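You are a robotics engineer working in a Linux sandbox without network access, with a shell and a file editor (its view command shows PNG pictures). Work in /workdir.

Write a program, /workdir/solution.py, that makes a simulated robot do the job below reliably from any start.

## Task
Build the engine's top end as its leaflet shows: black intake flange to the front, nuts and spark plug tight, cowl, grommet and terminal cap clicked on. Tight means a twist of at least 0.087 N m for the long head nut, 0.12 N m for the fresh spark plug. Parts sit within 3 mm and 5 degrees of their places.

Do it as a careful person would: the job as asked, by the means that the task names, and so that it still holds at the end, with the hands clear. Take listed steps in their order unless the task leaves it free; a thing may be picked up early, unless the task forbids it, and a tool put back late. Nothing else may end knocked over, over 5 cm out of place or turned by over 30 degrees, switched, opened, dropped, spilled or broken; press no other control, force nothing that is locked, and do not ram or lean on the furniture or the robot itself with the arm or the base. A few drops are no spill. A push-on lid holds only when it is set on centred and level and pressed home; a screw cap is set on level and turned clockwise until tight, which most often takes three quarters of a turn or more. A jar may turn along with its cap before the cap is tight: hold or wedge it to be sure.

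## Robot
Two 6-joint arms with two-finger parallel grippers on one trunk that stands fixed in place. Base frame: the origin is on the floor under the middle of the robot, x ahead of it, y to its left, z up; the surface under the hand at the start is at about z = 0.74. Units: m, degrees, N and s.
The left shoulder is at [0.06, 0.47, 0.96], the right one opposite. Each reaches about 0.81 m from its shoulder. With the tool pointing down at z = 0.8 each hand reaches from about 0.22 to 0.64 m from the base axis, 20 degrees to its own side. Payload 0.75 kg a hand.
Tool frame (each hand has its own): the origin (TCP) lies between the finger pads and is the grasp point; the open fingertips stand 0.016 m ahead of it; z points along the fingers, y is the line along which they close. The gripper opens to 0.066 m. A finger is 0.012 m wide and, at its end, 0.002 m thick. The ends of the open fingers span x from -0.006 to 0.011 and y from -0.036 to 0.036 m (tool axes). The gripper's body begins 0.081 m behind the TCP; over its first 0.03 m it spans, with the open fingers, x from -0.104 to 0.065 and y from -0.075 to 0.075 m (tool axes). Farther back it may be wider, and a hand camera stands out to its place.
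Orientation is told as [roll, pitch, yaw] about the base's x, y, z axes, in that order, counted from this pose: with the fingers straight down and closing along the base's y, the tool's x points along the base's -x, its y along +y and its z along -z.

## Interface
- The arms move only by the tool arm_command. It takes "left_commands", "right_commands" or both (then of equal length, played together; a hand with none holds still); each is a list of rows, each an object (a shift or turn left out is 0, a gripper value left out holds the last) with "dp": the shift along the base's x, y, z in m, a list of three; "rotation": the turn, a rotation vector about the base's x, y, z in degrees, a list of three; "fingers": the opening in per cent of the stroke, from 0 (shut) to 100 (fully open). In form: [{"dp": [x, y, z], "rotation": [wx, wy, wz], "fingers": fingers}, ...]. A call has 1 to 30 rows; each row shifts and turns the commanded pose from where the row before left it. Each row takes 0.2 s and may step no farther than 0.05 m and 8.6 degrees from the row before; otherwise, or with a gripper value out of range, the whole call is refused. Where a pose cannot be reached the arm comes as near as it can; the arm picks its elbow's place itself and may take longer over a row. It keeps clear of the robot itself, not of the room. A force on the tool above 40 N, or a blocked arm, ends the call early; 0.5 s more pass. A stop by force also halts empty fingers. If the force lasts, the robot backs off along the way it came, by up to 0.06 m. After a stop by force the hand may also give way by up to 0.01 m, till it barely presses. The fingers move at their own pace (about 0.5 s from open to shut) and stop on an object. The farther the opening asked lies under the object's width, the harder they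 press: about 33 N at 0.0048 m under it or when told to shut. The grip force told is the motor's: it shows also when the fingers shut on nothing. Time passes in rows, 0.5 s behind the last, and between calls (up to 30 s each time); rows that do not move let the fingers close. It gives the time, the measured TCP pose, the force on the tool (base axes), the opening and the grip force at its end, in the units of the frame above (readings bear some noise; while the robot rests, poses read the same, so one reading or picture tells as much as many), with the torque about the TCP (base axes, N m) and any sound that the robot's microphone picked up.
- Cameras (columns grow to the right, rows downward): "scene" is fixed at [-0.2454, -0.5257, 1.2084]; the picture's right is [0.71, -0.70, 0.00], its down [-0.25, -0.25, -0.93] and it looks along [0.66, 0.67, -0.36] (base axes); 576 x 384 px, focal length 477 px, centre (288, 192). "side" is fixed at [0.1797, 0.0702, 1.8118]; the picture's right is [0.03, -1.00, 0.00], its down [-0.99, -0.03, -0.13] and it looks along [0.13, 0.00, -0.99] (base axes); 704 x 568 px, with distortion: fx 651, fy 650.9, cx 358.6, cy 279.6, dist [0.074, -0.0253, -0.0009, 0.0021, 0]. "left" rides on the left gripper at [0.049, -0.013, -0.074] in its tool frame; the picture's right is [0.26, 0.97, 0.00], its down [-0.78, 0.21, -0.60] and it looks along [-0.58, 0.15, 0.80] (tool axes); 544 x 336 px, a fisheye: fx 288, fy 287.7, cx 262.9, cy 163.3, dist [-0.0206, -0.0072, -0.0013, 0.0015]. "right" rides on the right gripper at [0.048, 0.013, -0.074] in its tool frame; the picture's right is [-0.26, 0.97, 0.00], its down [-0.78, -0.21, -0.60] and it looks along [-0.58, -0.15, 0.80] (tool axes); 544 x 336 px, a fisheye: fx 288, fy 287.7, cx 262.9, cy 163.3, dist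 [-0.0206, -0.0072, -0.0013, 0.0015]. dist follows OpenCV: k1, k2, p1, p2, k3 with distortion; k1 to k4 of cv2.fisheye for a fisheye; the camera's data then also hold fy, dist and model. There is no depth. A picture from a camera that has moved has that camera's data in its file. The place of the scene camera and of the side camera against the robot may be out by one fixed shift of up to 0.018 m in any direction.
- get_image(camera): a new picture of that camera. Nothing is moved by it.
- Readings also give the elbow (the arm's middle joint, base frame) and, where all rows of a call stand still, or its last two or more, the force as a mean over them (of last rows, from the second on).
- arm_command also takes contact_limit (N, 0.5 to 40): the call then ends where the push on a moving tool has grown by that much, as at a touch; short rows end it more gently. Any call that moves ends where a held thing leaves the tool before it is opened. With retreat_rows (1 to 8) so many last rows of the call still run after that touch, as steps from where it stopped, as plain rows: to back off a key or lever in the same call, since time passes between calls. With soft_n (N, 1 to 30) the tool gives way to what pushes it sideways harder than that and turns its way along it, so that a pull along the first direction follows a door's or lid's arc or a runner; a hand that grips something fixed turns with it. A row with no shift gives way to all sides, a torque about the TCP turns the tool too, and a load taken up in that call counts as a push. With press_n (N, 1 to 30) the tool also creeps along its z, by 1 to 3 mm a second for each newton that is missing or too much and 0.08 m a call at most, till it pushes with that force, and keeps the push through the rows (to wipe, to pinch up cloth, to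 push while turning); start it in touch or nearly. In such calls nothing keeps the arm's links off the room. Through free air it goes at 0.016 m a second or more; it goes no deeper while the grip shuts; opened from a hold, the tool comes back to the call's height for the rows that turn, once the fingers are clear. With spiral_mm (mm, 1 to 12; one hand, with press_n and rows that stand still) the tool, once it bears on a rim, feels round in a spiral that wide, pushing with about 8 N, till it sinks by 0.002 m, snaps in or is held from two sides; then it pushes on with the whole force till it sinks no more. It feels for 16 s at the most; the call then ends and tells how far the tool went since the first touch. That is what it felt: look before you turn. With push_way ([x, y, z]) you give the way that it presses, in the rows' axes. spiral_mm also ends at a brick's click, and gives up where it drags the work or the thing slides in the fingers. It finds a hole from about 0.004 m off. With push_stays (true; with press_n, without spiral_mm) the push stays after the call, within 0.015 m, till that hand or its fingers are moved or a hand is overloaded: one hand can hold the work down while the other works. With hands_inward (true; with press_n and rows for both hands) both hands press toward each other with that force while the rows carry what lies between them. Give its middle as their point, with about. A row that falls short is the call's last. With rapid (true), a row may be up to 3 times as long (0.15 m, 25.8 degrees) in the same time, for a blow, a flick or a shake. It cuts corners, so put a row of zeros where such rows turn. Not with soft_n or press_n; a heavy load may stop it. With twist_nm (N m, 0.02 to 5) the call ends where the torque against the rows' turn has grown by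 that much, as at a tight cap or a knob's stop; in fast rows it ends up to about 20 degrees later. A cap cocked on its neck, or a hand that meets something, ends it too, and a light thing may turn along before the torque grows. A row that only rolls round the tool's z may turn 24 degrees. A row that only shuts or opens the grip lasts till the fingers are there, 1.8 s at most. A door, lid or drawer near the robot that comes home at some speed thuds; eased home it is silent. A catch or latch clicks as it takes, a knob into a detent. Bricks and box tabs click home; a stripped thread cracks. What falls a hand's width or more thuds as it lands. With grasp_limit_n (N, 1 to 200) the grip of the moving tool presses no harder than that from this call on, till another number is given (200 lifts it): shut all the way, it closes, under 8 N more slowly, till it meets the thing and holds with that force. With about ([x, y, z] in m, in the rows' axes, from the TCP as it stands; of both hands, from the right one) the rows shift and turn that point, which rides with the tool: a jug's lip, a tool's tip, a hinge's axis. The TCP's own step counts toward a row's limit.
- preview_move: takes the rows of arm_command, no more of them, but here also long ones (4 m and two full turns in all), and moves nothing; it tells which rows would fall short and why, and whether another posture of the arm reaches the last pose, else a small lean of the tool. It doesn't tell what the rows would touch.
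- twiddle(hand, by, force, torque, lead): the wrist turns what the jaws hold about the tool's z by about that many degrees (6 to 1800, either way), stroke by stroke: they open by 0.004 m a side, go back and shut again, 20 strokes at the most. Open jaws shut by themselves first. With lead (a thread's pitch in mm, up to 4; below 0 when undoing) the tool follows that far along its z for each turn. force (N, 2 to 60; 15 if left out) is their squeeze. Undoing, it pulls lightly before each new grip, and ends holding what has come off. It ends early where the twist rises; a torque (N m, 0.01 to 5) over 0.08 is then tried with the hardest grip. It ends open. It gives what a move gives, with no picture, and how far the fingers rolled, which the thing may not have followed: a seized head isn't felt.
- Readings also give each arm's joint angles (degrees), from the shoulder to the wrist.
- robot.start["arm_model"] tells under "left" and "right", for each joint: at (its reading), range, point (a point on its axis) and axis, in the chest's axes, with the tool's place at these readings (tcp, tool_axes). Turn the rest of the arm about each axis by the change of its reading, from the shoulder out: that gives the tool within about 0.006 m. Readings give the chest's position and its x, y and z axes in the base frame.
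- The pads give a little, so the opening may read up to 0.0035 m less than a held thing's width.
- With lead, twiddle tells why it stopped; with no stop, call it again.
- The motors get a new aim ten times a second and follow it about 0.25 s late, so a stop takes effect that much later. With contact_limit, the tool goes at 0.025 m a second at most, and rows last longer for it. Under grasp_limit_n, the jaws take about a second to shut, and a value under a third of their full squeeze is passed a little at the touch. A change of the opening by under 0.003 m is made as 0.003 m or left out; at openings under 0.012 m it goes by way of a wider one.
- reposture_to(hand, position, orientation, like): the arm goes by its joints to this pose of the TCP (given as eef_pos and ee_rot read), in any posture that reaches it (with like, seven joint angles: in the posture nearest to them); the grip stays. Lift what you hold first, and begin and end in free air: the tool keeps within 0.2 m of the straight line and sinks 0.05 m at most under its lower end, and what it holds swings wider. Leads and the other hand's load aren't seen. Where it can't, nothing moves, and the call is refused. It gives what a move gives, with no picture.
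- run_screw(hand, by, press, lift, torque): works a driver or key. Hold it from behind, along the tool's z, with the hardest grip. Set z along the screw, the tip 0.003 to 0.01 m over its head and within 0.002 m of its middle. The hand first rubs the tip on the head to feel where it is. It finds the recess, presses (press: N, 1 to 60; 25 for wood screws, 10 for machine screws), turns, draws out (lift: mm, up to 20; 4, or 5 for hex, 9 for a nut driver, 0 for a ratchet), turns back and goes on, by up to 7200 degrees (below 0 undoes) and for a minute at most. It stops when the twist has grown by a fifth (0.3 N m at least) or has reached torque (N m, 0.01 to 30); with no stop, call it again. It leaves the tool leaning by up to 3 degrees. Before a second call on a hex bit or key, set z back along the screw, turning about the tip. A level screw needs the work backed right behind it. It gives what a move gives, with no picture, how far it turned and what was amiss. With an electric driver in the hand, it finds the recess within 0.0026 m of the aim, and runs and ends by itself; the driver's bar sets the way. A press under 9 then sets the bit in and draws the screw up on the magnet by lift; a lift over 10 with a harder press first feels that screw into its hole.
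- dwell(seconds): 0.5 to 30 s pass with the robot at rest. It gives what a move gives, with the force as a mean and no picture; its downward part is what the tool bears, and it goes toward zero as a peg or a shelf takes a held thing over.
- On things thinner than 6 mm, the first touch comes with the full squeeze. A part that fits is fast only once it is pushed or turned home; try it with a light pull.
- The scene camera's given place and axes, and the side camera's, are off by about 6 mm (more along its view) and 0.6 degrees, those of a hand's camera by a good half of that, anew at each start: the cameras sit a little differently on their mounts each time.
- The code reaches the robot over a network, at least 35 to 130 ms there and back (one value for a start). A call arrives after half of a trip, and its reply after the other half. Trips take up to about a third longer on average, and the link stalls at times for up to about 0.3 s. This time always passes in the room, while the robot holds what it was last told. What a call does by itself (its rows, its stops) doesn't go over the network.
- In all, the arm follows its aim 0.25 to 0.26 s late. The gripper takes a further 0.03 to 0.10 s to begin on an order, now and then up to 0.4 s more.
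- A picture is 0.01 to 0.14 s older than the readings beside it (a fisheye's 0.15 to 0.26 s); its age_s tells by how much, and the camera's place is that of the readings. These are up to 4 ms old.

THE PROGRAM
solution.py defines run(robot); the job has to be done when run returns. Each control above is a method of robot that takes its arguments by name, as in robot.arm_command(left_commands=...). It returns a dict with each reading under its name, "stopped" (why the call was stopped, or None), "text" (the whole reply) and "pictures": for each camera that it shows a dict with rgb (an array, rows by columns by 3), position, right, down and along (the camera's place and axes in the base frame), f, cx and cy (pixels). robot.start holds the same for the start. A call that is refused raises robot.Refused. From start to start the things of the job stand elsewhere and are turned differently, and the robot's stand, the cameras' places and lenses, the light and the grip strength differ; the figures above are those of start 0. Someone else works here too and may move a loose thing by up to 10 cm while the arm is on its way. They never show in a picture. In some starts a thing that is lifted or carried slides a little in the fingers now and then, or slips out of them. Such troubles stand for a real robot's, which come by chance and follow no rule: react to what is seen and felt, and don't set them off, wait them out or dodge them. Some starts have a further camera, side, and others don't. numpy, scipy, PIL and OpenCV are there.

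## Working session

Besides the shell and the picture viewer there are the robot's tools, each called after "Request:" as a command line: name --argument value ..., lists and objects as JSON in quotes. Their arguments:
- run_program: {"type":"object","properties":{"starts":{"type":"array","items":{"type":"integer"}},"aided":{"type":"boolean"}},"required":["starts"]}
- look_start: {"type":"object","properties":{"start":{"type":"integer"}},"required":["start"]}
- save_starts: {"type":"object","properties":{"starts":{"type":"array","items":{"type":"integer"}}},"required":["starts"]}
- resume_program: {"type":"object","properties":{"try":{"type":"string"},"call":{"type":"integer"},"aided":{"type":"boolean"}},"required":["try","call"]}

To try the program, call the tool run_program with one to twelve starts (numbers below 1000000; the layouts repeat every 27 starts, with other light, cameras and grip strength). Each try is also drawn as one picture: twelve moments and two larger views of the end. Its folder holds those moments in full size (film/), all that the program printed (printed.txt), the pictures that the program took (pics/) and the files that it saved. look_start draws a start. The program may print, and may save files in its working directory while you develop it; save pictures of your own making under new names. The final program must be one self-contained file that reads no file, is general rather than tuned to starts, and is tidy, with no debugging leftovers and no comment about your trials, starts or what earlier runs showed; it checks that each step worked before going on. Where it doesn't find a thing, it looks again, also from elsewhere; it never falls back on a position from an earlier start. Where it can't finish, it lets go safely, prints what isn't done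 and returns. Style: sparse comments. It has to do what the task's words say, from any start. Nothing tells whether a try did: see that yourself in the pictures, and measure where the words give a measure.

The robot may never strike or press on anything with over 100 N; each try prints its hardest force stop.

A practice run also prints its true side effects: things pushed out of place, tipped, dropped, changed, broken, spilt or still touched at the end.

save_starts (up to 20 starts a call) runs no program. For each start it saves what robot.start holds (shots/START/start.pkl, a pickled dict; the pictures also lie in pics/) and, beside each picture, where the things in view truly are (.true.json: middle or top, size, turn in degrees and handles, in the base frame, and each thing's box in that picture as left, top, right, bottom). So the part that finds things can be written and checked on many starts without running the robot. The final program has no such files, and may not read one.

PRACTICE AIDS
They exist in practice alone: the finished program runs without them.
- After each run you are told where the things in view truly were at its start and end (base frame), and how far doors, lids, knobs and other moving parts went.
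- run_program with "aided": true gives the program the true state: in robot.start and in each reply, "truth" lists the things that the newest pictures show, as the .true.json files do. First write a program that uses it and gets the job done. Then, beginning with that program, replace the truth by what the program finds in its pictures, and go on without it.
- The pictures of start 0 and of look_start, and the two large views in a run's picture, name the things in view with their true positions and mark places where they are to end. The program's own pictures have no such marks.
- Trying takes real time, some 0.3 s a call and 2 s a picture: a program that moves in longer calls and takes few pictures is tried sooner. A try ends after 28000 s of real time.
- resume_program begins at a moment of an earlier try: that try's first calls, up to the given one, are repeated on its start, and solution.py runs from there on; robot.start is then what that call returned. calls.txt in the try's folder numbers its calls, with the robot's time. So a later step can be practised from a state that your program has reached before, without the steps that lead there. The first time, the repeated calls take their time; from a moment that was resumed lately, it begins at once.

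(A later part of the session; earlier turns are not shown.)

```bash
cd /workdir; cp -r w/src w/src_065; wc -c w/src/*; cat w/src/j_bench.py
```

```text
  4634 w/src/a_geom.py
  5875 w/src/b_solid.py
 14797 w/src/c_parts.py
 10559 w/src/d_vision.py
 12306 w/src/e_arm.py
  6988 w/src/f_room.py
 12709 w/src/g_find.py
  6182 w/src/h_start.py
 14187 w/src/j_bench.py
  7833 w/src/k_plan.py
 16948 w/src/m_hands.py
  8299 w/src/n_run.py
121317 total


# ---------------------------------------------------------------- the table

class Bench:
    """What is known of the table, and the looks that keep it known."""
    WHOLE = [(x, y) for ys in ((80, 210, 340), (-40, -150, -260)) for i, x in enumerate((-160, -30, 100)) for y in ys[::(-1) ** i]]

    def __init__(self, rig):
        self.rig, self.engine, self.things = rig, Frame(np.eye(4), CRANKCASE), []
        self.unknown, self.unseen, self.clutter = np.ones((3,) + GROUND.shape[:2], bool)
        self.last_seen, self.dropped, self.hunts, self.mirages, self.tried = {}, {}, {}, [], []
        x = np.arange(Relief.SIZE[0]) + Relief.CORNER[0]
        self.floor = np.tile(np.clip(2.3 * (x[:, None] - 140), 70, 280), Relief.SIZE[1]).astype(np.float32)

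    def bodies(self, without=()):
        return [self.engine] + [p for p in self.things if p.parent is None and p not in without]

    def stack(self):
        return [self.engine] + [p for p in self.things if p.mounted]

    def loose(self, *kinds):
        return [p for p in self.things if p.kind in kinds and not p.mounted]

    def next_to(self, part):
        """The nearest loose part that stands close to this one and has not been moved yet."""
        away = CELL * cv2.distanceTransform((~covered([part])).astype(np.uint8), cv2.DIST_L2, 3)
        gaps = {p: away[covered([p])].min(initial=99) for p in self.loose(*PARTS) if p is not part and not p.staged}
        return min(gaps, key=gaps.get) if min(gaps.values(), default=99) < 15 else None

    def tries_at(self, part):
        """How often the fingers have come down at this part's place for the present seat."""
        return sum(norm(carry(T, TIP) - part.middle) < 12 + part.kind.radius for T in self.tried)

    def relief(self, without=()):
        return Relief(self.bodies(without), self.floor)

    def surfaces(self, kind):
        """The relief of all that a part of this kind may lie on, and the same without what it may stand in or have pushed aside."""
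        floor = np.full(Relief.SIZE, -0.01, np.float32)
        return [Relief(self.bodies(self.loose(*kinds)), floor) for kinds in ([kind], PARTS + [BLOCK] * (kind is PLUG))]

    def forget(self, part, dropped=False):
        self.last_seen[part.kind] = part.middle[:2]
        if dropped:
            self.dropped[part.kind] = part.middle[:2]
        self.things.remove(part)

    def park(self, arm):
        if not arm.is_parked:
            travel(arm, arm.parked, self.relief())

    def vantage(self, arm, target, distance, elevation, azimuth, relief):
        """Takes the best picture of the target that the arm can, the azimuth counted from its own side."""
        azimuth += heading(target - arm.base[:3, 3])
        poses, grid = camera_poses(arm, target, distance + np.array([0, 20, 45, 80, 130]), np.arange(20, 91, 5),
                                   azimuth + np.arange(-45, 46, 15), [0])
        Q = arm.calibration.joints(poses)
        cost = norm((grid - [distance, elevation, azimuth, 0]) / [2, 1, 1.5, 1]) + 999 * (joint_margin(Q) < 4)
        best = np.argsort(cost)[:min(150, (cost < 999).sum())]
        if len(best):
            best = best[(relief.reach_depth(arm, Q[best], 8) == 0) & (apart(arm, Q[best], self.rig.other(arm)) > 20)]
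        for i in best[:40]:
            eye = carry(poses[i], arm.mount[:3, 3])
            if norm(target[:2]) < 50 or not any(hidden(body, target[None], eye).any() for body in self.stack()):
                travel(arm, Q[i], relief)
                return arm.look()
        return None

    def learn(self, view):
        """Improves an arm's calibration by a view that shows enough of the engine."""
        stack, hand = self.stack(), view.hand.local
        if sum(len(view.outline(body, stack)) for body in stack) > 120:
            support, information = fit_view(view, stack, reach=8)
            if support > 0.6:
                view.arm.calibration.learn(view.q, view.hand.local, information)
                view.arm.trust(view)
                return True
        view.hand.local = hand
        return False

    def survey(self, spots, distance=280, anywhere=False, lost=None):
        """Looks down on these spots and takes in what stands round them."""
        views, relief = [], self.relief()
        for arm in self.rig.arms:
            mine = [spot for spot in spots if (spot[1] > 20) == (arm.side == 'left')]
            if mine:
                self.park(self.rig.other(arm))
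                arm.fingers(WIDE)
            for i, spot in enumerate(mine):
                height = relief.depth(np.r_[spot, 0.0][None], 0) if anywhere and norm(spot) < 30 else 0.0
                view = self.vantage(arm, np.r_[spot, height], distance, 85, 30 * (-1) ** i, relief)
                if view:
                    self.learn(view)
                    views.append(view)
        for view in views:
            view.hand.local = view.arm.calibration.hand(view.q)
        self.take_in(views, np.min([norm(GROUND - spot) for spot in spots], 0) < 0.5 * distance, anywhere, lost)

    def take_stock(self):
        self.survey(self.WHOLE)
        self.clutter = widened(self.unknown.astype(np.uint8), 2) > 0

    def look_into_bumps(self):
        """Looks anew wherever a hand has met something, since things may have been moved."""
        while self.rig.bumps:
            spot = self.rig.bumps.pop()
            if norm(spot) > 60:
                self.things = [p for p in self.things if p.mounted or p.kind in HOLDERS or norm(p.middle[:2] - spot) > 140]
                self.survey(spot + rectangle(120, 120), 260)

    def take_in(self, views, area, anywhere=False, lost=None):
        seen, taken = footprints(views)
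        self.unknown = np.where(seen & (area | self.unseen), taken, self.unknown) & ~covered([self.engine], 6)
        self.unseen &= ~seen
        for part in [p for p in self.loose(*PARTS) if anywhere and area[cell(p.middle)]]:
            for _, moved in detect(part.kind, [part.pose], views, self.bodies([part]), lambda p: True):
                part.local = moved.local
        for kind in KINDS:
            missing = kind.count - sum(p.kind is kind for p in self.things)
            if missing:
                places = self.odd_places if anywhere and kind is lost else self.usual_places
                found = self.pick_out(kind, missing, views, *places(kind, taken, area, kind is lost), kind is lost)
                log('found', kind.name, [(round(s, 2), np.round(p.middle), round(lean(p.pose))) for s, p in found])
                for _, thing in found:
                    if kind in HOLDERS:
                        thing.local = shift(*thing.pose[:2, 3]) @ turn('z', heading(thing.pose[:, 0]))
                    self.things.append(thing)
        self.unknown = without_shadows(self.unknown, covered(self.bodies(), 8))
        self.floor = clutter_heights(self.unknown, self.rig.left.base[0, 3] + 116)

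    def attitudes(self, kind, odd):
        """The ways that a part may rest. Only a plug is ever found askew without having been dropped."""
        return kind.rests + kind.falls * (kind in self.dropped or odd and kind is PLUG)

    def usual_places(self, kind, taken, area, lost):
        """The cells and the poses in which a part may rest on the table or on its holder."""
        below, table = self.loose(*SHARES_GROUND.get(kind, ())), on_table(self.unknown)
        tools = bulky(self.unknown & table & ~covered(self.bodies(), 16)) & (kind is NUT)
        free = (taken & table & ~tools | covered(below)) & area & ~covered(self.bodies(below), 4)
        return free, placements(kind, self.attitudes(kind, lost), free)

    def odd_places(self, kind, taken, area, lost):
        """The same for a part that lies on other things, leans on them or hangs over the table's edge."""
        ground = taken & area & (widened((~self.unknown).astype(np.uint8), int(kind.radius) + 3) > 0)
        free, surface = ground | covered(self.bodies(), 8) & area, self.surfaces(kind)[0]
        rests = [rest for rest in self.attitudes(kind, lost) if carry(rest, kind.shape.corners)[:, 2].min() < 1]
        level = list(placements(kind, rests[::len(rests) // 100 + 1], free))
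        return free, [*draped(kind, level, surface), *perched(kind, level * (kind.radius < 15), surface),
                      *placements(kind, kind.props, ground & ~covered(self.bodies()))]

    def pick_out(self, kind, count, views, free, poses, lost):
        """The parts of a kind that the views show near these poses."""
        surfaces = self.surfaces(kind)

        def allowed(part):
            rivals = sum(p.kind is kind and norm(p.middle - part.middle) < 7 for p in self.mirages + 2 * self.things)
            return ((kind.radius > 15 or free[cell(part.middle)]) and rests_on(part, surfaces) and rivals < 2
                    and has_its_colour(part, views_of(part, views, self.bodies(), 3)))
        return [f for f in detect(kind, poses, views, self.bodies(), allowed, count) if f[0] > 0.82 * kind.sure or not lost]

    def leftovers(self, kind, count, anywhere):
        """Close looks at the unknown patches of the table that are likeliest to be a part: new ones of its size, near where it was."""
        _, labels, stats, middles = cv2.connectedComponentsWithStats(opened(self.unknown & on_table(self.unknown), 2).astype(np.uint8))
        areas, middles = stats[:, cv2.CC_STAT_AREA], Relief.CORNER + CELL * middles[:, ::-1]
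        misfit = np.abs(np.log(areas / covered([Part(kind, kind.rests[-1])], 4).sum()))
        doubt = misfit + 2 * np.bincount(labels.ravel(), self.clutter.ravel()) / areas + norm(middles - self.last_seen.get(kind, middles)) / 200
        for i in [i for i in np.argsort(doubt) if misfit[i] < 2 and norm(middles[i] - self.WHOLE).min() < 150][:count]:
            yield middles[i] + circle(12, count=3), 165 + kind.radius, anywhere

    def searches(self, kind):
        """Ever more thorough sets of spots to look at, each with the distance to look from, and whether to look on top of things."""
        for holder in self.loose(*SHARES_GROUND.get(kind, ())[:1]):
            yield carry(holder.pose, [(0, y * holder.kind.radius, 0) for y in np.linspace(-0.8, 0.8, 4)])[:, :2], 170, False
        yield from self.leftovers(kind, 2, False)
        yield np.add(self.WHOLE, (10, -25)), 280, False
        if kind in self.last_seen:
            yield self.dropped.setdefault(kind, self.last_seen[kind]) + circle(65, count=6), 230, True
            yield circle(24, count=4), 150, True
        yield from self.leftovers(kind, 6, kind in self.last_seen)
        yield np.add(self.WHOLE, 45), 240, False
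        yield np.multiply(self.WHOLE, 1.45), 280, False
        yield np.add(self.WHOLE, -20), 250, True

    def find(self, kind):
        """The loose parts of a kind, searched for where none is known. After a false find, the search goes on."""
        if kind in self.last_seen and not self.loose(kind):
            self.survey(self.last_seen[kind] + rectangle(120, 120), 260, False, kind)
        for search in () if self.loose(kind) else self.hunts.setdefault(kind, self.searches(kind)):
            self.survey(*search, kind)
            if self.loose(kind):
                break
        return self.loose(kind)

    def recognise(self, part, views):
        """The pose that close views show a resting part in, or None."""
        kind, surfaces, threaded = part.kind, self.surfaces(part.kind), part.foot > DECK
        poses = [shift(*part.middle[:2]) @ rest for rest in self.attitudes(kind, bool(lean(part.pose) > 20))]
        if kind in self.dropped:
            poses += draped(kind, [T for T in poses if surfaces[0].depth(carry(T, kind.shape.corners), 0) > 2], surfaces[0])
        for support, found in detect(kind, [part.pose] + poses, views, self.bodies([part]),
                                     lambda p: threaded and norm(p.middle - part.middle) < 2.5 or rests_on(p, surfaces)):
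            log('examine', kind.name, views[0].arm.side, [(round(support, 2), found.middle - part.middle, round(lean(found.pose)))], error_of(found))
            if kind is not NUT or is_a_nut(found, views, support):
                return found.local
        return None

    def examine(self, arm, part):
        """Takes close looks at a resting part and finds its pose anew. What hides it from a slanting look may not from a steep one."""
        kind, relief, views = part.kind, self.relief(), []
        self.park(self.rig.other(arm))
        arm.fingers(WIDE)
        for ways in [(55, 40), (80, -20)], [(90, 25)]:
            views = views[-1:] + [view for way in ways if (view := self.vantage(arm, part.middle, 135 + kind.radius, *way, relief))]
            if (pose := self.recognise(part, views)) is not None:
                break
            log('examine', kind.name, 'nothing', error_of(part))
        else:
            shot(views, [part], part)
            self.forget(part)
            self.mirages.append(part)
            raise Trouble(f'the {kind.name} is no longer where it was')
        part.local = pose
        self.hunts.pop(kind, None)
        if kind in MARKS:
            self.find_mark(arm, part, views, relief)
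        fit(part, views, neighbours(self.bodies(), part.middle), spread(3, [2, 2, 1]))
        part.settle()
        shot(views, [part], part)
        for rack in self.loose(RACK) if kind is WASHER else ():
            part.local = part.local @ turn('z', heading(carry(inverse(part.pose), part.pose[:3, 3] + rack.pose[:3, 0])))
        return views

    def find_mark(self, arm, part, views, relief):
        place, reverse = MARKS[part.kind][:2]
        evidence = mark_evidence(part, views, self.bodies())
        for side in 0, 180, 35, 215, -35, 145:
            azimuth = wrapped(heading((part.pose @ place)[:, 2]) + side - heading(part.middle - arm.base[:3, 3]))
            if abs(evidence) < 0.25 and abs(azimuth) < 115:
                view = self.vantage(arm, part.middle, 140 + part.kind.radius, 40, azimuth, relief)
                evidence += mark_evidence(part, [view] if view else [], self.bodies())
        log('mark', evidence)
        if evidence < 0:
            part.local = part.local @ reverse
```

```bash
cd /workdir; cat w/src/k_plan.py w/src/n_run.py
```

```text
# ---------------------------------------------------------------- choosing grips

def effort(arm, tools, widths, rise, near, far):
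    """The cost of having the tool at each of these poses, and of lifting it from there.

    The fingers must not reach into the relief near and should keep some way from the relief far.
    """
    Q = arm.calibration.joints(tools)
    margin = np.minimum(joint_margin(Q), joint_margin(arm.calibration.joints(shift(z=rise) @ tools)))
    cost = np.maximum(12 - margin, 0) ** 1.5 * 0.6 + np.maximum(np.abs(Q[..., 3]) - 45, 0) * 0.1 + np.abs(Q[..., 5]) * 0.02
    cost = np.where((margin > 0) & (tools[..., 2, 2] < -0.2), cost, np.inf)
    for width in np.unique(widths):
        at = np.isfinite(cost) & (widths == width)
        if at.any():
            points = carry(tools[at], finger_skin(round(width) + 7, 4))
            shut = carry(tools[at], finger_skin(round(width) + 3, 4))
            struck = np.maximum(near.depth(points, 0), far.depth(shut, 0)) + near.depth(carry(tools[at], PALM), 4)
            cost[at] += (struck * (15 + 3 * struck) + 2 * far.depth(points, 2) + 0.6 * far.depth(points, 6)
                         + 12 * np.sqrt(near.arm_depth(arm, Q[at])) + 2 * np.sqrt(near.arm_depth(arm, Q[at], 10)))
    return cost


def over_a_stroke(cost):
    """For costs at turns of 15 degrees: the worst on the way from each to 60 degrees clockwise of it."""
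    return np.max([np.roll(cost, k, 0) for k in range(5)], 0)


class Planner:
    """Finds the cheapest way to bring a part to its seat, at once or by setting it down for new grips."""
    REGRIP = 35

    def __init__(self, bench, part, seat):
        self.bench, self.part, self.seat, self.kind = bench, part, seat, part.kind
        self.clear = bench.relief([part])

    def at_seat(self, arm, tools, widths):
        """The poses that the seat allows, and the cost of each with each of these grips."""
        seat, bench = self.seat, self.bench
        pose = shift(z=seat.drop) @ seat.pose
        poses = pose @ (EVERY_15 if seat.lead else self.kind.turns)
        near = Relief(bench.bodies([self.part]) + [Part(self.kind, pose)] * (self.kind.radius > 15), bench.floor)
        far = self.clear if self.kind.radius < 15 else bench.relief([self.part] + bench.stack())
        cost = 1.5 * effort(arm, poses[:, None] @ tools, widths, seat.clear + 16 - pose[2, 3], near, far)
        return poses, over_a_stroke(cost) if seat.lead else cost

    def at_rest(self, arm):
        kind = self.kind
        near = self.bench.relief() if kind.radius > 15 else self.clear
        askew = (kind.period == 60) * (wrapped(heading(kind.twins[:, None, :, 0]), 60) * kind.radius / 42) ** 2
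        tools = (self.part.pose @ kind.twins)[:, None] @ kind.tools
        stale = sum(25 * (norm(tools[..., :3, 3] - T[:3, 3]) < 5) * ((tools[..., :3, :3] * T[:3, :3]).sum((-1, -2)) > 2.96) for T in self.bench.tried)
        flat = kind.height < 3 and self.part.foot < 9 and abs(self.part.pose[2, 2]) > 0.99
        return effort(arm, tools, kind.widths, 40, near, self.clear) + kind.costs + askew + stale + 150 * flat * ~kind.pinched + self.crowding(tools)

    def crowding(self, tools):
        """The cost of the fingers' coming near a rib as they shut on a washer. The relief is too coarse for that."""
        cost = 0
        for holder in self.bench.loose(RACK, RAILS) if self.kind is WASHER else ():
            points = carry(inverse(holder.pose) @ tools, np.r_[finger_ridges(12.6), finger_ridges(19.5)])
            for rib in holder.shape.solids[1:]:
                if norm(points.reshape(-1, 3).mean(0) - rib.middle) < 40:
                    cost = cost + 8 * np.maximum(2.2 - (points @ rib.normals.T - rib.levels).max(-1).min(-1), 0) ** 3
        return cost

    def stages(self):
        """Places to set the part down, each as the poses that come to the same."""
        kind, bench = self.kind, self.bench
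        if kind.height < 3:
            ribs = {RACK: RACK_RIBS, RAILS: RAIL_RIBS} if kind is WASHER else {RAILS: (-45, 45)}
            others = [p for p in bench.things if p is not self.part and p.kind not in (RACK, RAILS)]
            for pose in (holder.pose @ shift(0, y, RIB) for holder in bench.loose(*ribs) for y in ribs[holder.kind]):
                if all(norm(p.middle - pose[:3, 3]) > p.kind.radius + kind.radius + 6 for p in others):
                    yield shift(*pose[:3, 3]) @ turn('z', heading(pose[:, 0])) @ kind.turns
            if kind is COPPER_GASKET:
                return
        room = cv2.distanceTransform((self.clear.heights < 1).astype(np.uint8), cv2.DIST_L2, 3)
        for x, y in np.ndindex(5, 10):
            points = square_grid(24, 8).reshape(-1, 2).astype(int) + (55 * x - 150, 60 * y - 260)
            gaps = room[tuple((points - Relief.CORNER).T)]
            if gaps.max() > max(kind.radius + 14, 38):
                spot = shift(*points[np.minimum(gaps, kind.radius + 50).argmax()])
                yaws = range(0, 360, 45) if kind is BARREL else (0, 30) if kind.period == 60 else (0, 45, 90, 135) if kind is BASE_GASKET else (0,)
                yield from (spot @ turn('z', yaw) @ kind.turns for yaw in yaws)
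                yield from (spot @ turn('z', yaw) @ T @ kind.turns for T in self.askew() for yaw in range(0, 360, 60 if kind.lies else 45))

    def askew(self):
        """Other ways to set down a part that is not upright. One that is upside down is let go on its edge, and topples on."""
        kind, pose = self.kind, self.part.pose
        if lean(pose) < 45 or not (kind.lies or kind.falls):
            return []
        if kind.lies:
            return [kind.lying(0)]
        return [max(kind.falls, key=lambda T: T[2, :3] @ pose[2, :3])] + [kind.slanted(0, 72, spin) for spin in (0, 90) if lean(pose) > 135]

    def at_stage(self, arm, poses, tools, widths):
        tools = poses[:, None] @ tools
        return effort(arm, tools, widths, 30, self.clear, self.clear) + self.crowding(tools) + 100 * np.abs(tools[..., 2, 1])

    def first_leg(self, aside):
        """The cost of the whole way, and for its first leg the arm, the grip, the part's twin and the stage, if any.

        A part that is to be put aside has to go to a stage.
        """
        arms, kind = self.bench.rig.arms, self.kind
        start = np.array([self.at_rest(arm) for arm in arms])
        end = np.array([self.at_seat(arm, kind.tools, kind.widths)[1].min(0) for arm in arms]) + 60 * kind.pinched
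        options = [(start.min(1) + end + (np.inf if aside else 0), None)]
        if options[0][0].min() > self.REGRIP + 15:
            stages = []
            for poses in self.stages():
                down = up = np.array([self.at_stage(arm, poses, kind.tools, kind.widths).min(0) for arm in arms])
                if kind.height < 3:
                    down = np.minimum(up, [self.at_stage(arm, shift(z=10) @ poses, kind.tools, kind.widths).min(0) + 25 for arm in arms])
                stages.append((down + self.REGRIP, up + kind.costs, poses))
            for _ in range(2):
                end = np.min([end] + [down + (up + end).min() + self.REGRIP for down, up, _ in stages], 0)
            options += [(start.min(1) + down + (up + end).min(), poses) for down, up, poses in stages]
        cost, stage = min(options, key=lambda option: option[0].min())
        side, way = np.unravel_index(cost.argmin(), cost.shape)
        log('plan', kind.name, arms[side].side, 'cost %.0f direct %.0f' % (cost.min(), options[0][0].min()), 'pick %.0f' % start[side, :, way].min(), 'way', way, 'w', kind.widths[way], 'end %.0f' % end.min(), 'tilt %.0f' % lean(kind.tools[way] @ DOWN), '' if stage is None else 'stage %s lean %.0f' % (stage[0, :3, 3].round(), lean(stage[0])))
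        return cost.min(), arms[side], way, kind.twins[start[side, :, way].argmin()], stage


# ---------------------------------------------------------------- the job

CENTRED_ON = {PLUG: HEAD, COWL: HEAD, GROMMET: COWL, CAP: PLUG}


class Job:
    TRIES = 16

    def __init__(self, robot):
        self.rig = Rig(robot)
        self.bench, self.seats = Bench(self.rig), seats()

    def get_ready(self):
        for arm in self.rig.arms:
            arm.move(arm.parked)
        for arm in self.rig.arms:
            for distance, roll in (400, 40), (340, -40), (450, 0):
                if fit_fingers(arm) and find_engine(arm, self.bench.engine, distance) and calibrate(arm, self.bench.engine):
                    break
                sweep(arm, arc(arm.q, arm.parked + [0, 0, 0, 0, 0, roll]))
            else:
                raise Trouble(f'the {arm.side} camera could not find the engine')
            self.bench.park(arm)
        self.bench.take_stock()

    def deliver(self, seat):
        planners = [Planner(self.bench, part, seat) for part in self.bench.find(seat.kind)]
        if not planners:
            raise Missing(f'the {seat.kind.name} cannot be found')
        self.convey(min(planners, key=lambda p: min(p.at_rest(arm).min() for arm in self.rig.arms)
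                        + 60 * self.bench.tries_at(p.part) - 100 * p.part.staged))

    def convey(self, planner, aside=False):
        """Takes a part one leg of its way: to a place for a new grip, or to its seat. A part that hems it in is put aside first."""
        bench, part, kind, seat, looked = self.bench, planner.part, planner.kind, planner.seat, {}
        cost, arm, way, twin, stage = planner.first_leg(aside)
        while arm not in looked:
            looked[arm] = bench.examine(arm, part)
            cost, arm, way, twin, stage = planner.first_leg(aside)
        if not aside and planner.at_rest(arm).min() + 120 * bench.tries_at(part) > 200 and (other := bench.next_to(part)):
            self.convey(Planner(bench, other, next(s for s in self.seats if s.kind is other.kind and not s.done)), aside=True)
            return
        if cost > 2000:
            raise Trouble(f'no arm can take the {kind.name}')
        bench.park(self.rig.other(arm))
        pick(bench, arm, part, way, twin, looked[arm])
        grip = inverse(part.local)[None], kind.widths[[way]]
        if stage is not None:
            set_down(bench, arm, stage[planner.at_stage(arm, stage, *grip).argmin()])
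            part.staged = True
            return
        poses, cost = planner.at_seat(arm, *grip)
        watcher = lower(bench, arm, seat, poses[cost.argmin()])
        release(arm)
        seat.part, part.mounted = part, True
        arm.fingers(WIDE)
        self.check(seat, [arm.look()] + ([watcher.look()] if watcher else []))

    def close_looks(self, seat):
        """A picture of the seat from each arm."""
        views, relief = [], self.bench.relief()
        for arm in self.rig.arms:
            self.bench.park(self.rig.other(arm))
            arm.fingers(WIDE)
            views.append(self.bench.vantage(arm, seat.pose[:3, 3] + [0, 0, 5], 130 + seat.kind.radius, 35, 0, relief))
        return [view for view in views if view]

    def check(self, seat, views=(), enough=0.36):
        """Gives the height of the seat's part over it. Where it is not on its seat, it counts as loose again or as lost."""
        part, kind, stack = seat.part, seat.kind, self.bench.stack()
        support = find_on_seat(seat, views, stack) if views else 0
        if support < 0.5 or not seat.is_met():
            log('doubt %.2f' % support, (part.pose - seat.pose)[:3, 3].round(1), round(lean(part.pose)))
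            views = list(views) + self.close_looks(seat)
            support = find_on_seat(seat, views, stack)
        shot(views, stack, part)
        miss = (part.pose - seat.pose)[:3, 3]
        log('check', kind.name, '%.2f' % support, miss.round(1), 'lean %.1f yaw %.0f' % (lean(part.pose), heading(part.pose[:, 0])), error_of(part))
        seen = support > enough
        if not (seen and seat.is_met()):
            seat.part, part.mounted = None, False
            if not seen:
                self.bench.forget(part, dropped=True)
            raise Trouble(f'the {kind.name} is not on its seat')
        aside = miss[:2] * (kind not in (WASHER, NUT))
        part.local = shift(*aside, miss[2] * (miss[2] > 2.2 and kind.height > 3)) @ seat.pose @ turn('z', heading(part.pose[:, 0]))
        return miss[2]

    def secure(self, seat):
        """Tightens the seat's part or clicks it on, where it needs that. True once it holds."""
        if seat.lead:
            tight = tighten(self.bench, seat)
            return self.check(seat) < 2.2 and tight
        if seat.kind in PRESS_GAP:
            for limit in 27, 34:
                press_home(self.bench, seat, limit)
                if self.rig.clicks > seat.clicks:
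                    break
            self.check(seat)
            if self.rig.clicks == seat.clicks:
                seat.part.mounted, seat.part = False, None
                return False
        return True

    def free_hands(self, seat):
        """After trouble: sets down what is still held, or writes it off as lost."""
        for arm in self.rig.arms:
            part = arm.held
            if part and not arm.slipped:
                if norm(part.pose[:2, 3]) < 50:
                    lift(arm, max(seat.clear + 14 - part.foot, 5))
                planner, grip = Planner(self.bench, part, seat), (inverse(part.local)[None], np.array([arm.gap]))
                poses = np.concatenate(list(planner.stages()) or [part.pose[None]])
                cost = planner.at_stage(arm, poses, *grip)[:, 0] + 0.02 * norm(poses[:, :2, 3] - part.pose[:2, 3])
                cost += sum(500 * (norm(poses[:, :2, 3] - spot) < 70 + part.kind.radius) for spot in self.rig.bumps)
                set_down(self.bench, arm, poses[cost.argmin()], look=False)
            elif part:
                part.local, part.parent, arm.held, arm.slipped = part.pose, None, None, False
                arm.fingers(arm.held_gap + 8)
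                lift(arm, 30)
                if part.kind is seat.kind and norm(part.pose[:2, 3]) < (4 if part.kind in GASKETS else 60):
                    part.local = shift(z=seat.drop) @ seat.pose @ turn('z', heading(part.pose[:, 0]))
                    seat.part, part.mounted = part, True
                    self.check(seat, enough=0.47)
                else:
                    self.bench.forget(part, dropped=True)
            elif depth := self.bench.relief().reach_depth(arm, arm.q, 2):
                arm.fingers(arm.gap + 4)
                lift(arm, min(depth, 60) + 10)

    def mount(self, seat):
        below = [s.part for s in self.seats if s.done and s.kind is CENTRED_ON.get(seat.kind)]
        if below:
            seat.pose[:2, 3] = below[0].pose[:2, 3]
        for _ in range(self.TRIES):
            try:
                self.free_hands(seat)
                self.bench.look_into_bumps()
                if seat.part is None:
                    seat.clicks = self.rig.clicks
                    self.deliver(seat)
                if seat.part and self.secure(seat):
                    seat.done, self.bench.tried = True, []
                    return
            except Missing:
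                raise
            except MISHAPS as trouble:
                log('TROUBLE', trouble, '' if isinstance(trouble, Trouble) else 'BUG ' + traceback.format_exc())
                print(f'Trying again: {trouble}.')
        raise Trouble(f'the {seat.kind.name} could not be fitted')

    def stand_clear(self):
        seat = next((seat for seat in self.seats if not seat.done), self.seats[-1])
        for step in [lambda: self.free_hands(seat)] * 2 + [lambda arm=arm: self.bench.park(arm) for arm in self.rig.arms]:
            try:
                step()
            except MISHAPS as trouble:
                print(f'While standing clear: {trouble}.')


def run(robot):
    job = Job(robot)
    try:
        job.get_ready()
        for seat in job.seats:
            job.mount(seat)
    except MISHAPS as trouble:
        print(f'Stopped: {trouble}.')
    job.stand_clear()
    left = [seat.kind.name for seat in job.seats if not seat.done]
    print('Not done: ' + ', '.join(left) + '.' if left else 'The top end is built.')
```

```bash
cd /workdir; cat w/src/m_hands.py
```

```text
# ---------------------------------------------------------------- handling

PINCH = {WASHER: (3.0, 6), BASE_GASKET: (1.8, 3), COPPER_GASKET: (1.8, 1)}
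TIGHTENING_GRIP = {NUT: 26, PLUG: 20}
PRESS_GAP = {COWL: 30.7, GROMMET: 27.5, CAP: 3.0}


def between_pads(shape, grip, gap):
    """Whether a shape that sat like this in the hand would touch the pads."""
    x, y, z = (carry(grip, shape.edges[:, :3]) - TIP).T
    return ((np.abs(y) > gap / 2 - 1.5) & (z < 0.5) & (x > 0.36 * z - 5.5) & (x < 5.5 - 0.2 * z)).any()


def swivels(part):
    """A held part's pose in the hand, and the poses that it may have turned to."""
    pivot = shift(*TIP - [0, 0, 3])
    tilts = pivot @ turn('y', sorted(range(-48, 49, 6), key=abs)) @ inverse(pivot)
    return np.concatenate([tilts @ part.local @ turn('z', yaw) for yaw in ((0, 30) if part.kind.period == 60 else (0,))])


def register(views, anchors, blockers, fingers=None):
    """Finds the hands of these views against the anchors. Barrel and head have some play on the studs while these show."""
    free = {view.hand: (view.hand.local, spread(0.25, 0.8)) for view in views}
    kinds = [getattr(body, 'kind', None) for body in anchors]
    if NUT not in kinds and len(views) > 1:
        free.update({body: (body.local, spread([0.01, 0.01, 0.3], [0.3, 0.3, 0.01])) for body, kind in zip(anchors, kinds) if kind in (BARREL, HEAD)})
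    pairs = [(view, body) for view in views for body in anchors] + [(view, fingers) for view in views[1:] if fingers]
    refine(pairs, free, blockers, (7, 5, 4, 3, 2, 1.5))
    return pairs, free


def measure(arm, watcher, anchors):
    """Finds the hand against the anchors, and the held part in the hand."""
    part, before, own = arm.held, arm.held.local, arm.look()
    views = [own] + ([watcher.look()] if watcher else [])
    part.parent, fingers = own.hand, Frame(np.eye(4), hand_shape(own.gap), own.hand)
    known, free = register(views, anchors, [fingers, part], fingers)
    give = 0.3 if part.kind is WASHER else 1.5
    pairs, loose, reach = [(view, part) for view in views], spread([2, 5, 2], [give, 0.7, give]), 3 + part.kind.radius / 3
    search(part, views, anchors + [fingers], swivels(part), box_grid(reach / 14, reach, 0.8, reach), loose)
    free[part] = part.local, loose
    support = refine(known + pairs, free, [fingers], (1.5, 1.5, 1.5))[0]
    shot(views, [part, fingers] + anchors, part)
    log('measure', ' '.join('%.2f/%d' % support[k] for k in pairs), 'anchors', ' '.join('%.2f' % share({k: v for k, v in support.items() if k[0] is w and k[1] is not part} or {0: (0, 0)}) for w in views), 'hand', offset(own.hand.local, free[own.hand][0]).round(1), 'grip', offset(part.local, before).round(1), 'at', part.pose[:3, 3].round(1), 'lean %.1f gap %.1f' % (lean(part.pose), own.gap), 'F', arm.reading('force').round(), error_of(part))
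    part.parent = arm
    for view in views:
        view.arm.trust(view)
    if share({pair: support[pair] for pair in pairs}) < 0.3:
        part.local = before
        raise Trouble(f'the {part.kind.name} does not show in the fingers')


def lift(arm, height):
    arm.steer(shift(z=height) @ arm.hand)


def release(arm):
    part = arm.held
    arm.relax()
    part.local, part.parent, arm.held = part.pose, None, None
    arm.fingers(arm.gap + 9)
    lift(arm, max(carry(part.pose, part.shape.corners)[:, 2].max() - carry(arm.hand, TIP)[2], 0) + 16)


def come_down(arm, T, away):
    """Lowers the open fingers to T. Where they land on something, they try again a step further away."""
    for k in range(4):
        miss = arm.land(T, 5 + 3 * norm(away))
        if miss[2] > 3.6:
            T = shift(*away) @ T
        if norm(miss[:2]) < 1.3 and -2 < miss[2] < 1.2 + 1.2 * min(k, 2) or miss[2] > 10:
            break


def touch_down(arm, T):
    """Rests the fingertips on the surface at T."""
    depth = 1.8
    for _ in range(5):
        miss = arm.land(shift(z=-depth) @ T, 3.5 + depth)
        if miss[2] < 0.9:
            depth += 0.8
        elif norm(miss[:2]) < 1.2:
            break


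def shut_on(arm, kind, width, pinch):
    if pinch:
        squeeze, force = PINCH[kind]
        arm.shove(TIP, [0, 0, -5])
        arm.fingers(width - squeeze, 200)  # with the limit at once, the fingers would stall on the surface
        arm.fingers(0, force)
    else:
        arm.fingers(width - 5.5 if kind is GROMMET else 0, kind.squeeze)


def pick(bench, arm, part, way, twin, views):
    kind, relief = part.kind, bench.relief()
    grasp, width, pinch = kind.tools[way], kind.widths[way], kind.pinched[way]
    T = part.pose @ twin @ grasp
    rise = max(relief.reach_depth(arm, arm.calibration.joints(T), 6), carry(part.pose, part.shape.corners)[:, 2].max() - carry(T, TIP)[2]) + 12
    travel(arm, arm.reach(shift(z=rise) @ T), relief)
    view, around = arm.look(), neighbours(bench.bodies(), part.middle)
    fit(part, views + [view], around, spread(2, 1.5))
    part.settle()
    support, count = refine([(view, part)], {}, around, (1.5,))[0][view, part]
    log('last look %.2f/%d' % (support, count), offset(view.hand.local, arm.hand).round(1), error_of(part))
    if support < 0.6 * part.sure and count > 15 and not part.doubted:
        shot([view], [part], part)
        part.doubted = True
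        raise Trouble(f'the {kind.name} seems to have moved')
    arm.trust(view)
    part.local = part.local @ twin
    T = part.pose @ grasp
    if kind.lies:
        T = shift(z=np.clip(0.5 - carry(T, finger_skin(round(width) + 8, 4))[:, 2].min(), 0, 2.5)) @ T
    arm.fingers(width + (5.5 if pinch else 8))
    arm.steer(shift(z=11) @ T)
    bench.tried.append(T)
    if pinch:
        touch_down(arm, T)
    else:
        come_down(arm, T, 1.7 * part.pose[:2, 2] * np.sign(part.pose[2, 2]) * (kind is WASHER))
    height = arm.miss(T)[2]
    if height < 3.6:
        shut_on(arm, kind, width, pinch)
    log('gap %.1f for' % arm.gap, width, 'force', arm.reading('grip_force'), 'miss', arm.miss(T).round(1))
    if not width - (8 if kind is GROMMET else 5) < arm.gap < width + 2 + 0.1 * width * (kind.period == 60) or arm.reading('grip_force') < 1.5:
        arm.fingers(width + 8)
        lift(arm, rise)
        raise arm.bumped() if height > 12 else Trouble(f'the fingers missed the {kind.name}')
    on_engine = part.foot > DECK - 10
    part.local = inverse(arm.hand) @ part.pose
    part.local[1, 3] = inverse(grasp)[1, 3]
    part.parent, part.doubted, arm.held, arm.held_gap = arm, False, part, arm.gap
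    lift(arm, bench.relief().depth(part.pose[None, :3, 3], 30) + 12 if on_engine else rise + 8)


def set_down(bench, arm, goal, look=True):
    part, relief = arm.held, bench.relief()

    def lowest():
        T = goal @ inverse(part.local)
        fingers = carry(T, finger_skin(round(arm.gap) + 3, 4))
        return shift(z=max(relief.depth(fingers, 0), relief.arm_depth(arm, arm.joints(T)) - 2)) @ T
    travel(arm, arm.reach(shift(z=22) @ lowest()), relief)
    if look and part.kind is not WASHER:
        measure(arm, None, neighbours(bench.bodies(), goal[:3, 3], 110))
    arm.land(shift(z=-1) @ lowest(), 6)
    log('set down', offset(part.pose, goal).round(1), 'F', arm.reading('force').round(), 'miss', arm.miss(lowest()).round(1))
    if arm.miss(lowest())[2] > 11:
        trouble = arm.bumped()
        arm.relax()
        lift(arm, 30)
        raise trouble
    release(arm)
    part.local = shift(*(part.middle - carry(goal, [0, 0, part.kind.height / 2]))[:2]) @ goal


def watch(bench, arm, poses):
    """Puts the other arm where its camera has a good view of the held part as this arm brings it to these poses."""
    part, watcher, relief = arm.held, bench.rig.other(arm), bench.relief()
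    target = carry(poses[0], [0, 0, min(part.kind.height / 2, 8)])
    views, grid = camera_poses(watcher, target, [170, 200, 240], np.arange(10, 61, 10),
                               heading(target - watcher.base[:3, 3]) + np.arange(-60, 61, 15), [-40, 0, 40])
    Q, hand = watcher.calibration.joints(views), poses[0] @ inverse(part.local)
    ok = np.flatnonzero(joint_margin(Q) > 4)
    for pose in poses:
        ok = ok[apart(watcher, Q[ok], arm, arm.calibration.joints(pose @ inverse(part.local))) > 15] if len(ok) else ok
    ok = ok[relief.reach_depth(watcher, Q[ok], 10) == 0] if len(ok) else ok
    if not len(ok):
        return None
    own = unit(target - carry(hand, arm.mount[:3, 3]))
    blockers = [Frame(hand, hand_shape(arm.gap))] + bench.stack()
    points = carry(poses[0], part.shape.edges[::len(part.shape.edges) // 60 + 1, :3])
    cost = {}
    for i in ok:
        if tuple(grid[i, :3]) not in cost:
            eye = carry(views[i], watcher.mount[:3, 3])
            cost[tuple(grid[i, :3])] = (100 * np.any([hidden(body, points, eye) for body in blockers], 0).mean()
                                        + 40 * (unit(target - eye) @ own) ** 2 + 0.15 * grid[i, 0] + 0.4 * abs(grid[i, 1] - 28))
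    for i in sorted(ok, key=lambda i: cost[tuple(grid[i, :3])] + 0.1 * abs(grid[i, 3]))[:12:2]:
        if route(watcher, Q[i], relief)[1] < 3:
            log('watch', grid[i].round(), round(cost[tuple(grid[i, :3])]))
            travel(watcher, Q[i], relief)
            return watcher
    return None


def swing(arm, pose, tool, start, end):
    """Joint readings that carry the tool clockwise round a part's axis, from one angle to another."""
    angles = np.linspace(start, end, int(abs(end - start) / 7.6) + 2)[1:]
    return [q for q in arm.joints(pose @ turn('z', -angles) @ tool) if joint_margin(q) > -4]


def has_entered(part, seat, top):
    depth, aside, slant = top - part.foot, norm((part.pose - seat.pose)[:2, 3]), lean(part.pose)
    if part.kind is WASHER:
        return depth > 0.6 + 0.5 * aside + 0.06 * slant and aside < 2 and slant < 20
    spare = depth - min(top - seat.z - seat.drop - 2.3, 2)
    return spare > 0 and aside < min(1.8 + 0.4 * spare, 2.8 if part.kind.radius < 15 else 5) and slant < 7


def lower(bench, arm, seat, goal):
    """Brings the held part over its seat and threads it down to where it can be let go. Gives the arm that watched."""
    part, stack, end = arm.held, bench.stack(), seat.z + seat.drop

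    def at(z, aside=(0, 0)):
        yaw = heading((part.pose if part.kind.period in (0, 60) else goal)[:, 0])
        return shift(*goal[:2, 3] + aside, z) @ turn('z', yaw)

    def descend(z):
        for stop in np.linspace(part.foot, z, max(int((part.foot - z + 28) / 30), 0) + 1)[1:]:
            arm.steer(at(stop) @ inverse(part.local))
            measure(arm, watcher, stack)
            if part.foot > stop + 8:
                raise Trouble(f'the {part.kind.name} sticks on its way down')

    grip = part.local
    travel(arm, arm.reach(shift(z=seat.clear + 16 - goal[2, 3]) @ goal @ inverse(grip)), bench.relief())
    watcher = watch(bench, arm, [at(seat.gates[0][0] + 8), at(seat.clear + 16), goal] + [goal @ turn('z', -60)] * bool(seat.lead))
    measure(arm, watcher, stack)
    for top, bottom in seat.gates:
        descend(top + 9)
        for k in range(8):
            if lean(inverse(grip) @ part.local) > 22:
                raise Trouble(f'the {part.kind.name} has turned in the fingers')
            aside = 0.35 * np.sqrt(k) * np.array([np.cos(2.4 * k), np.sin(2.4 * k)])
            T, height = at(bottom, aside) @ inverse(part.local), top + 3.5 - bottom
            log('hover', k)
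            if top == seat.gates[0][0]:
                arm.land(T, height, 0.6)
            else:
                arm.step(shift(z=height) @ T)
                arm.step(T)
            if seat.lead:
                arm.follow(swing(arm, at(bottom + 1), inverse(part.local), 0, 60))
            elif part.kind.squeeze > 20:
                arm.feel(T)
            measure(arm, watcher, stack)
            if has_entered(part, seat, top):
                break
            lift(arm, top + 6 - part.foot)
            if seat.lead and part.foot < top:  # the thread holds it
                break
        else:
            raise Trouble(f'the {part.kind.name} does not go on')
    if not seat.lead:
        descend(end)
    return watcher


def find_on_seat(seat, views, stack):
    """Finds the seat's part on or just over its seat. Gives the share of its edges that the best two views show."""
    part, loose = seat.part, spread([1.5, 1.5, 5], 1)
    register(views, [body for body in stack if body is not part], [part])
    level = seat.pose @ turn('z', heading(part.pose[:, 0]))
    guesses = [level, part.pose]
    if seat.lead:
        guesses += list(level @ turn('z', np.array([15, 30, 45])))
    if part.kind is WASHER:
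        guesses += [level @ turn('z', way) @ turn('y', angle) @ turn('z', -way) for angle in (18, 33) for way in range(0, 360, 45)]
        stack, loose = stack + [Frame(seat.pose, Shape(rod(4.4, -0.5, 12)))], spread([2, 2, 5], 0.4)  # its hole tells nothing
    search(part, views, stack, guesses, box_grid(0.4, 1.2, 1.2, seat.drop / 2 + 1.5) + [0, 0, seat.drop / 2 + 1], loose)
    support = refine([(view, part) for view in views], {}, stack, (1.5,))[0]
    return share(dict(sorted(support.items(), key=lambda item: share(dict([item])))[-2:]))


def best_tool(bench, part, place, tools, widths, costs, stroke=False):
    """The arm, the turn about a place and the tool that suit best for working on a mounted part."""
    relief, options = bench.relief([part]), []
    for arm in bench.rig.arms:
        cost = effort(arm, place @ EVERY_15[:, None] @ tools, widths, 30, relief, relief) + costs
        cost = over_a_stroke(cost) if stroke else cost
        options.append((cost.min(), arm, *np.unravel_index(cost.argmin(), cost.shape)))
    cost, arm, i, way = min(options, key=lambda option: option[0])
    log('best tool', arm.side, round(cost), 'yaw', 15 * i, 'tilt %.0f' % lean(tools[way] @ DOWN))
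    if np.isinf(cost):
        raise Trouble(f'no arm can work on the {part.kind.name}')
    return arm, EVERY_15[i], way


def approach(bench, arm, T):
    """Brings the empty hand over T and finds it there against the engine."""
    bench.park(bench.rig.other(arm))
    arm.fingers(WIDE)
    relief = bench.relief()
    travel(arm, arm.reach(shift(z=relief.reach_depth(arm, arm.calibration.joints(T), 6) + 14) @ T), relief)
    bench.learn(arm.look())


def tighten(bench, seat):
    """Runs a nut or plug down in strokes of a sixth of a turn. Once it is tight, the fingers ride up on its corners."""
    part, kind = seat.part, seat.kind
    flats = kind.widths[0]
    ways = kind.widths == flats
    z, tools = min(part.foot, seat.z + seat.drop), kind.tools[ways]
    arm, yaw, way = best_tool(bench, part, seat.pose, tools, kind.widths[ways] + 2, kind.costs[ways], stroke=True)
    tool, opening = tools[way], flats + 9.5

    def place():
        return shift(z=z - seat.z) @ seat.pose @ yaw
    begin = (heading(yaw[:, 0]) - heading(part.pose[:, 0])) % 60
    approach(bench, arm, place() @ turn('z', -begin) @ tool)
    arm.fingers(opening)
    arm.steer(place() @ turn('z', -begin) @ tool)
    arm.follow([0] + swing(arm, place(), tool, begin, 60) + [opening] + swing(arm, place(), tool, 60, 0), grasp_limit_n=12)
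    narrowest, stalls, gaps = flats - 0.3, 0, [0]
    for stroke in range(int(6 * seat.drop / seat.lead) + 30):
        if norm(arm.miss(place() @ tool)) > 1.2:
            arm.step(place() @ tool)
        pause = 53 if stroke % 2 else 23
        arm.follow([0] + swing(arm, place(), tool, 0, pause), grasp_limit_n=TIGHTENING_GRIP[kind] if stalls else 12)
        gaps.append(arm.gap)
        arm.follow(swing(arm, place(), tool, pause, 60) + [opening] + swing(arm, place(), tool, 60, 0))
        stalls = stalls + 1 if max(gaps[-2:]) > narrowest + 0.055 * flats else 0
        narrowest, z = min(narrowest, gaps[-1]), max(z - seat.lead / 6, seat.z)
        if stalls == 5 or gaps[-1] < flats - 3:
            break
    log('strokes', len(gaps), ' '.join('%.1f' % g for g in gaps))
    lift(arm, kind.height + 10)
    part.local = place()
    return stalls == 5


def press_home(bench, seat, limit):
    """Presses on the top of a part with both fingertips."""
    part, gap = seat.part, PRESS_GAP[seat.kind]
    corner, tilts = TIP + [4.7, 0, 0], np.arange(12, 61, 6)
    tools = tool_pose((0, 0, part.kind.height), 0, tilts) @ shift(*-corner)
    place = shift(*part.pose[:3, 3])
    arm, yaw, way = best_tool(bench, part, place, tools, np.full(len(tools), gap - 7), 0.5 * tilts)
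    T = place @ yaw @ tools[way]
    approach(bench, arm, T)
    arm.fingers(gap)
    arm.steer(shift(z=11) @ T)
    arm.land(shift(z=-1) @ T, 6, 0.6)
    for _ in range(16):
        force, miss = arm.reading('force'), carry(arm.hand, corner) - carry(T, corner)
        log('press', miss.round(1), force.round(), bench.rig.clicks)
        if force[2] > (20 if bench.rig.clicks > seat.clicks else limit) or miss[2] < -9 or not arm.shove(corner, np.r_[0.4 * force[:2], -3.5]):
            break
    arm.relax()
    lift(arm, 30)
```

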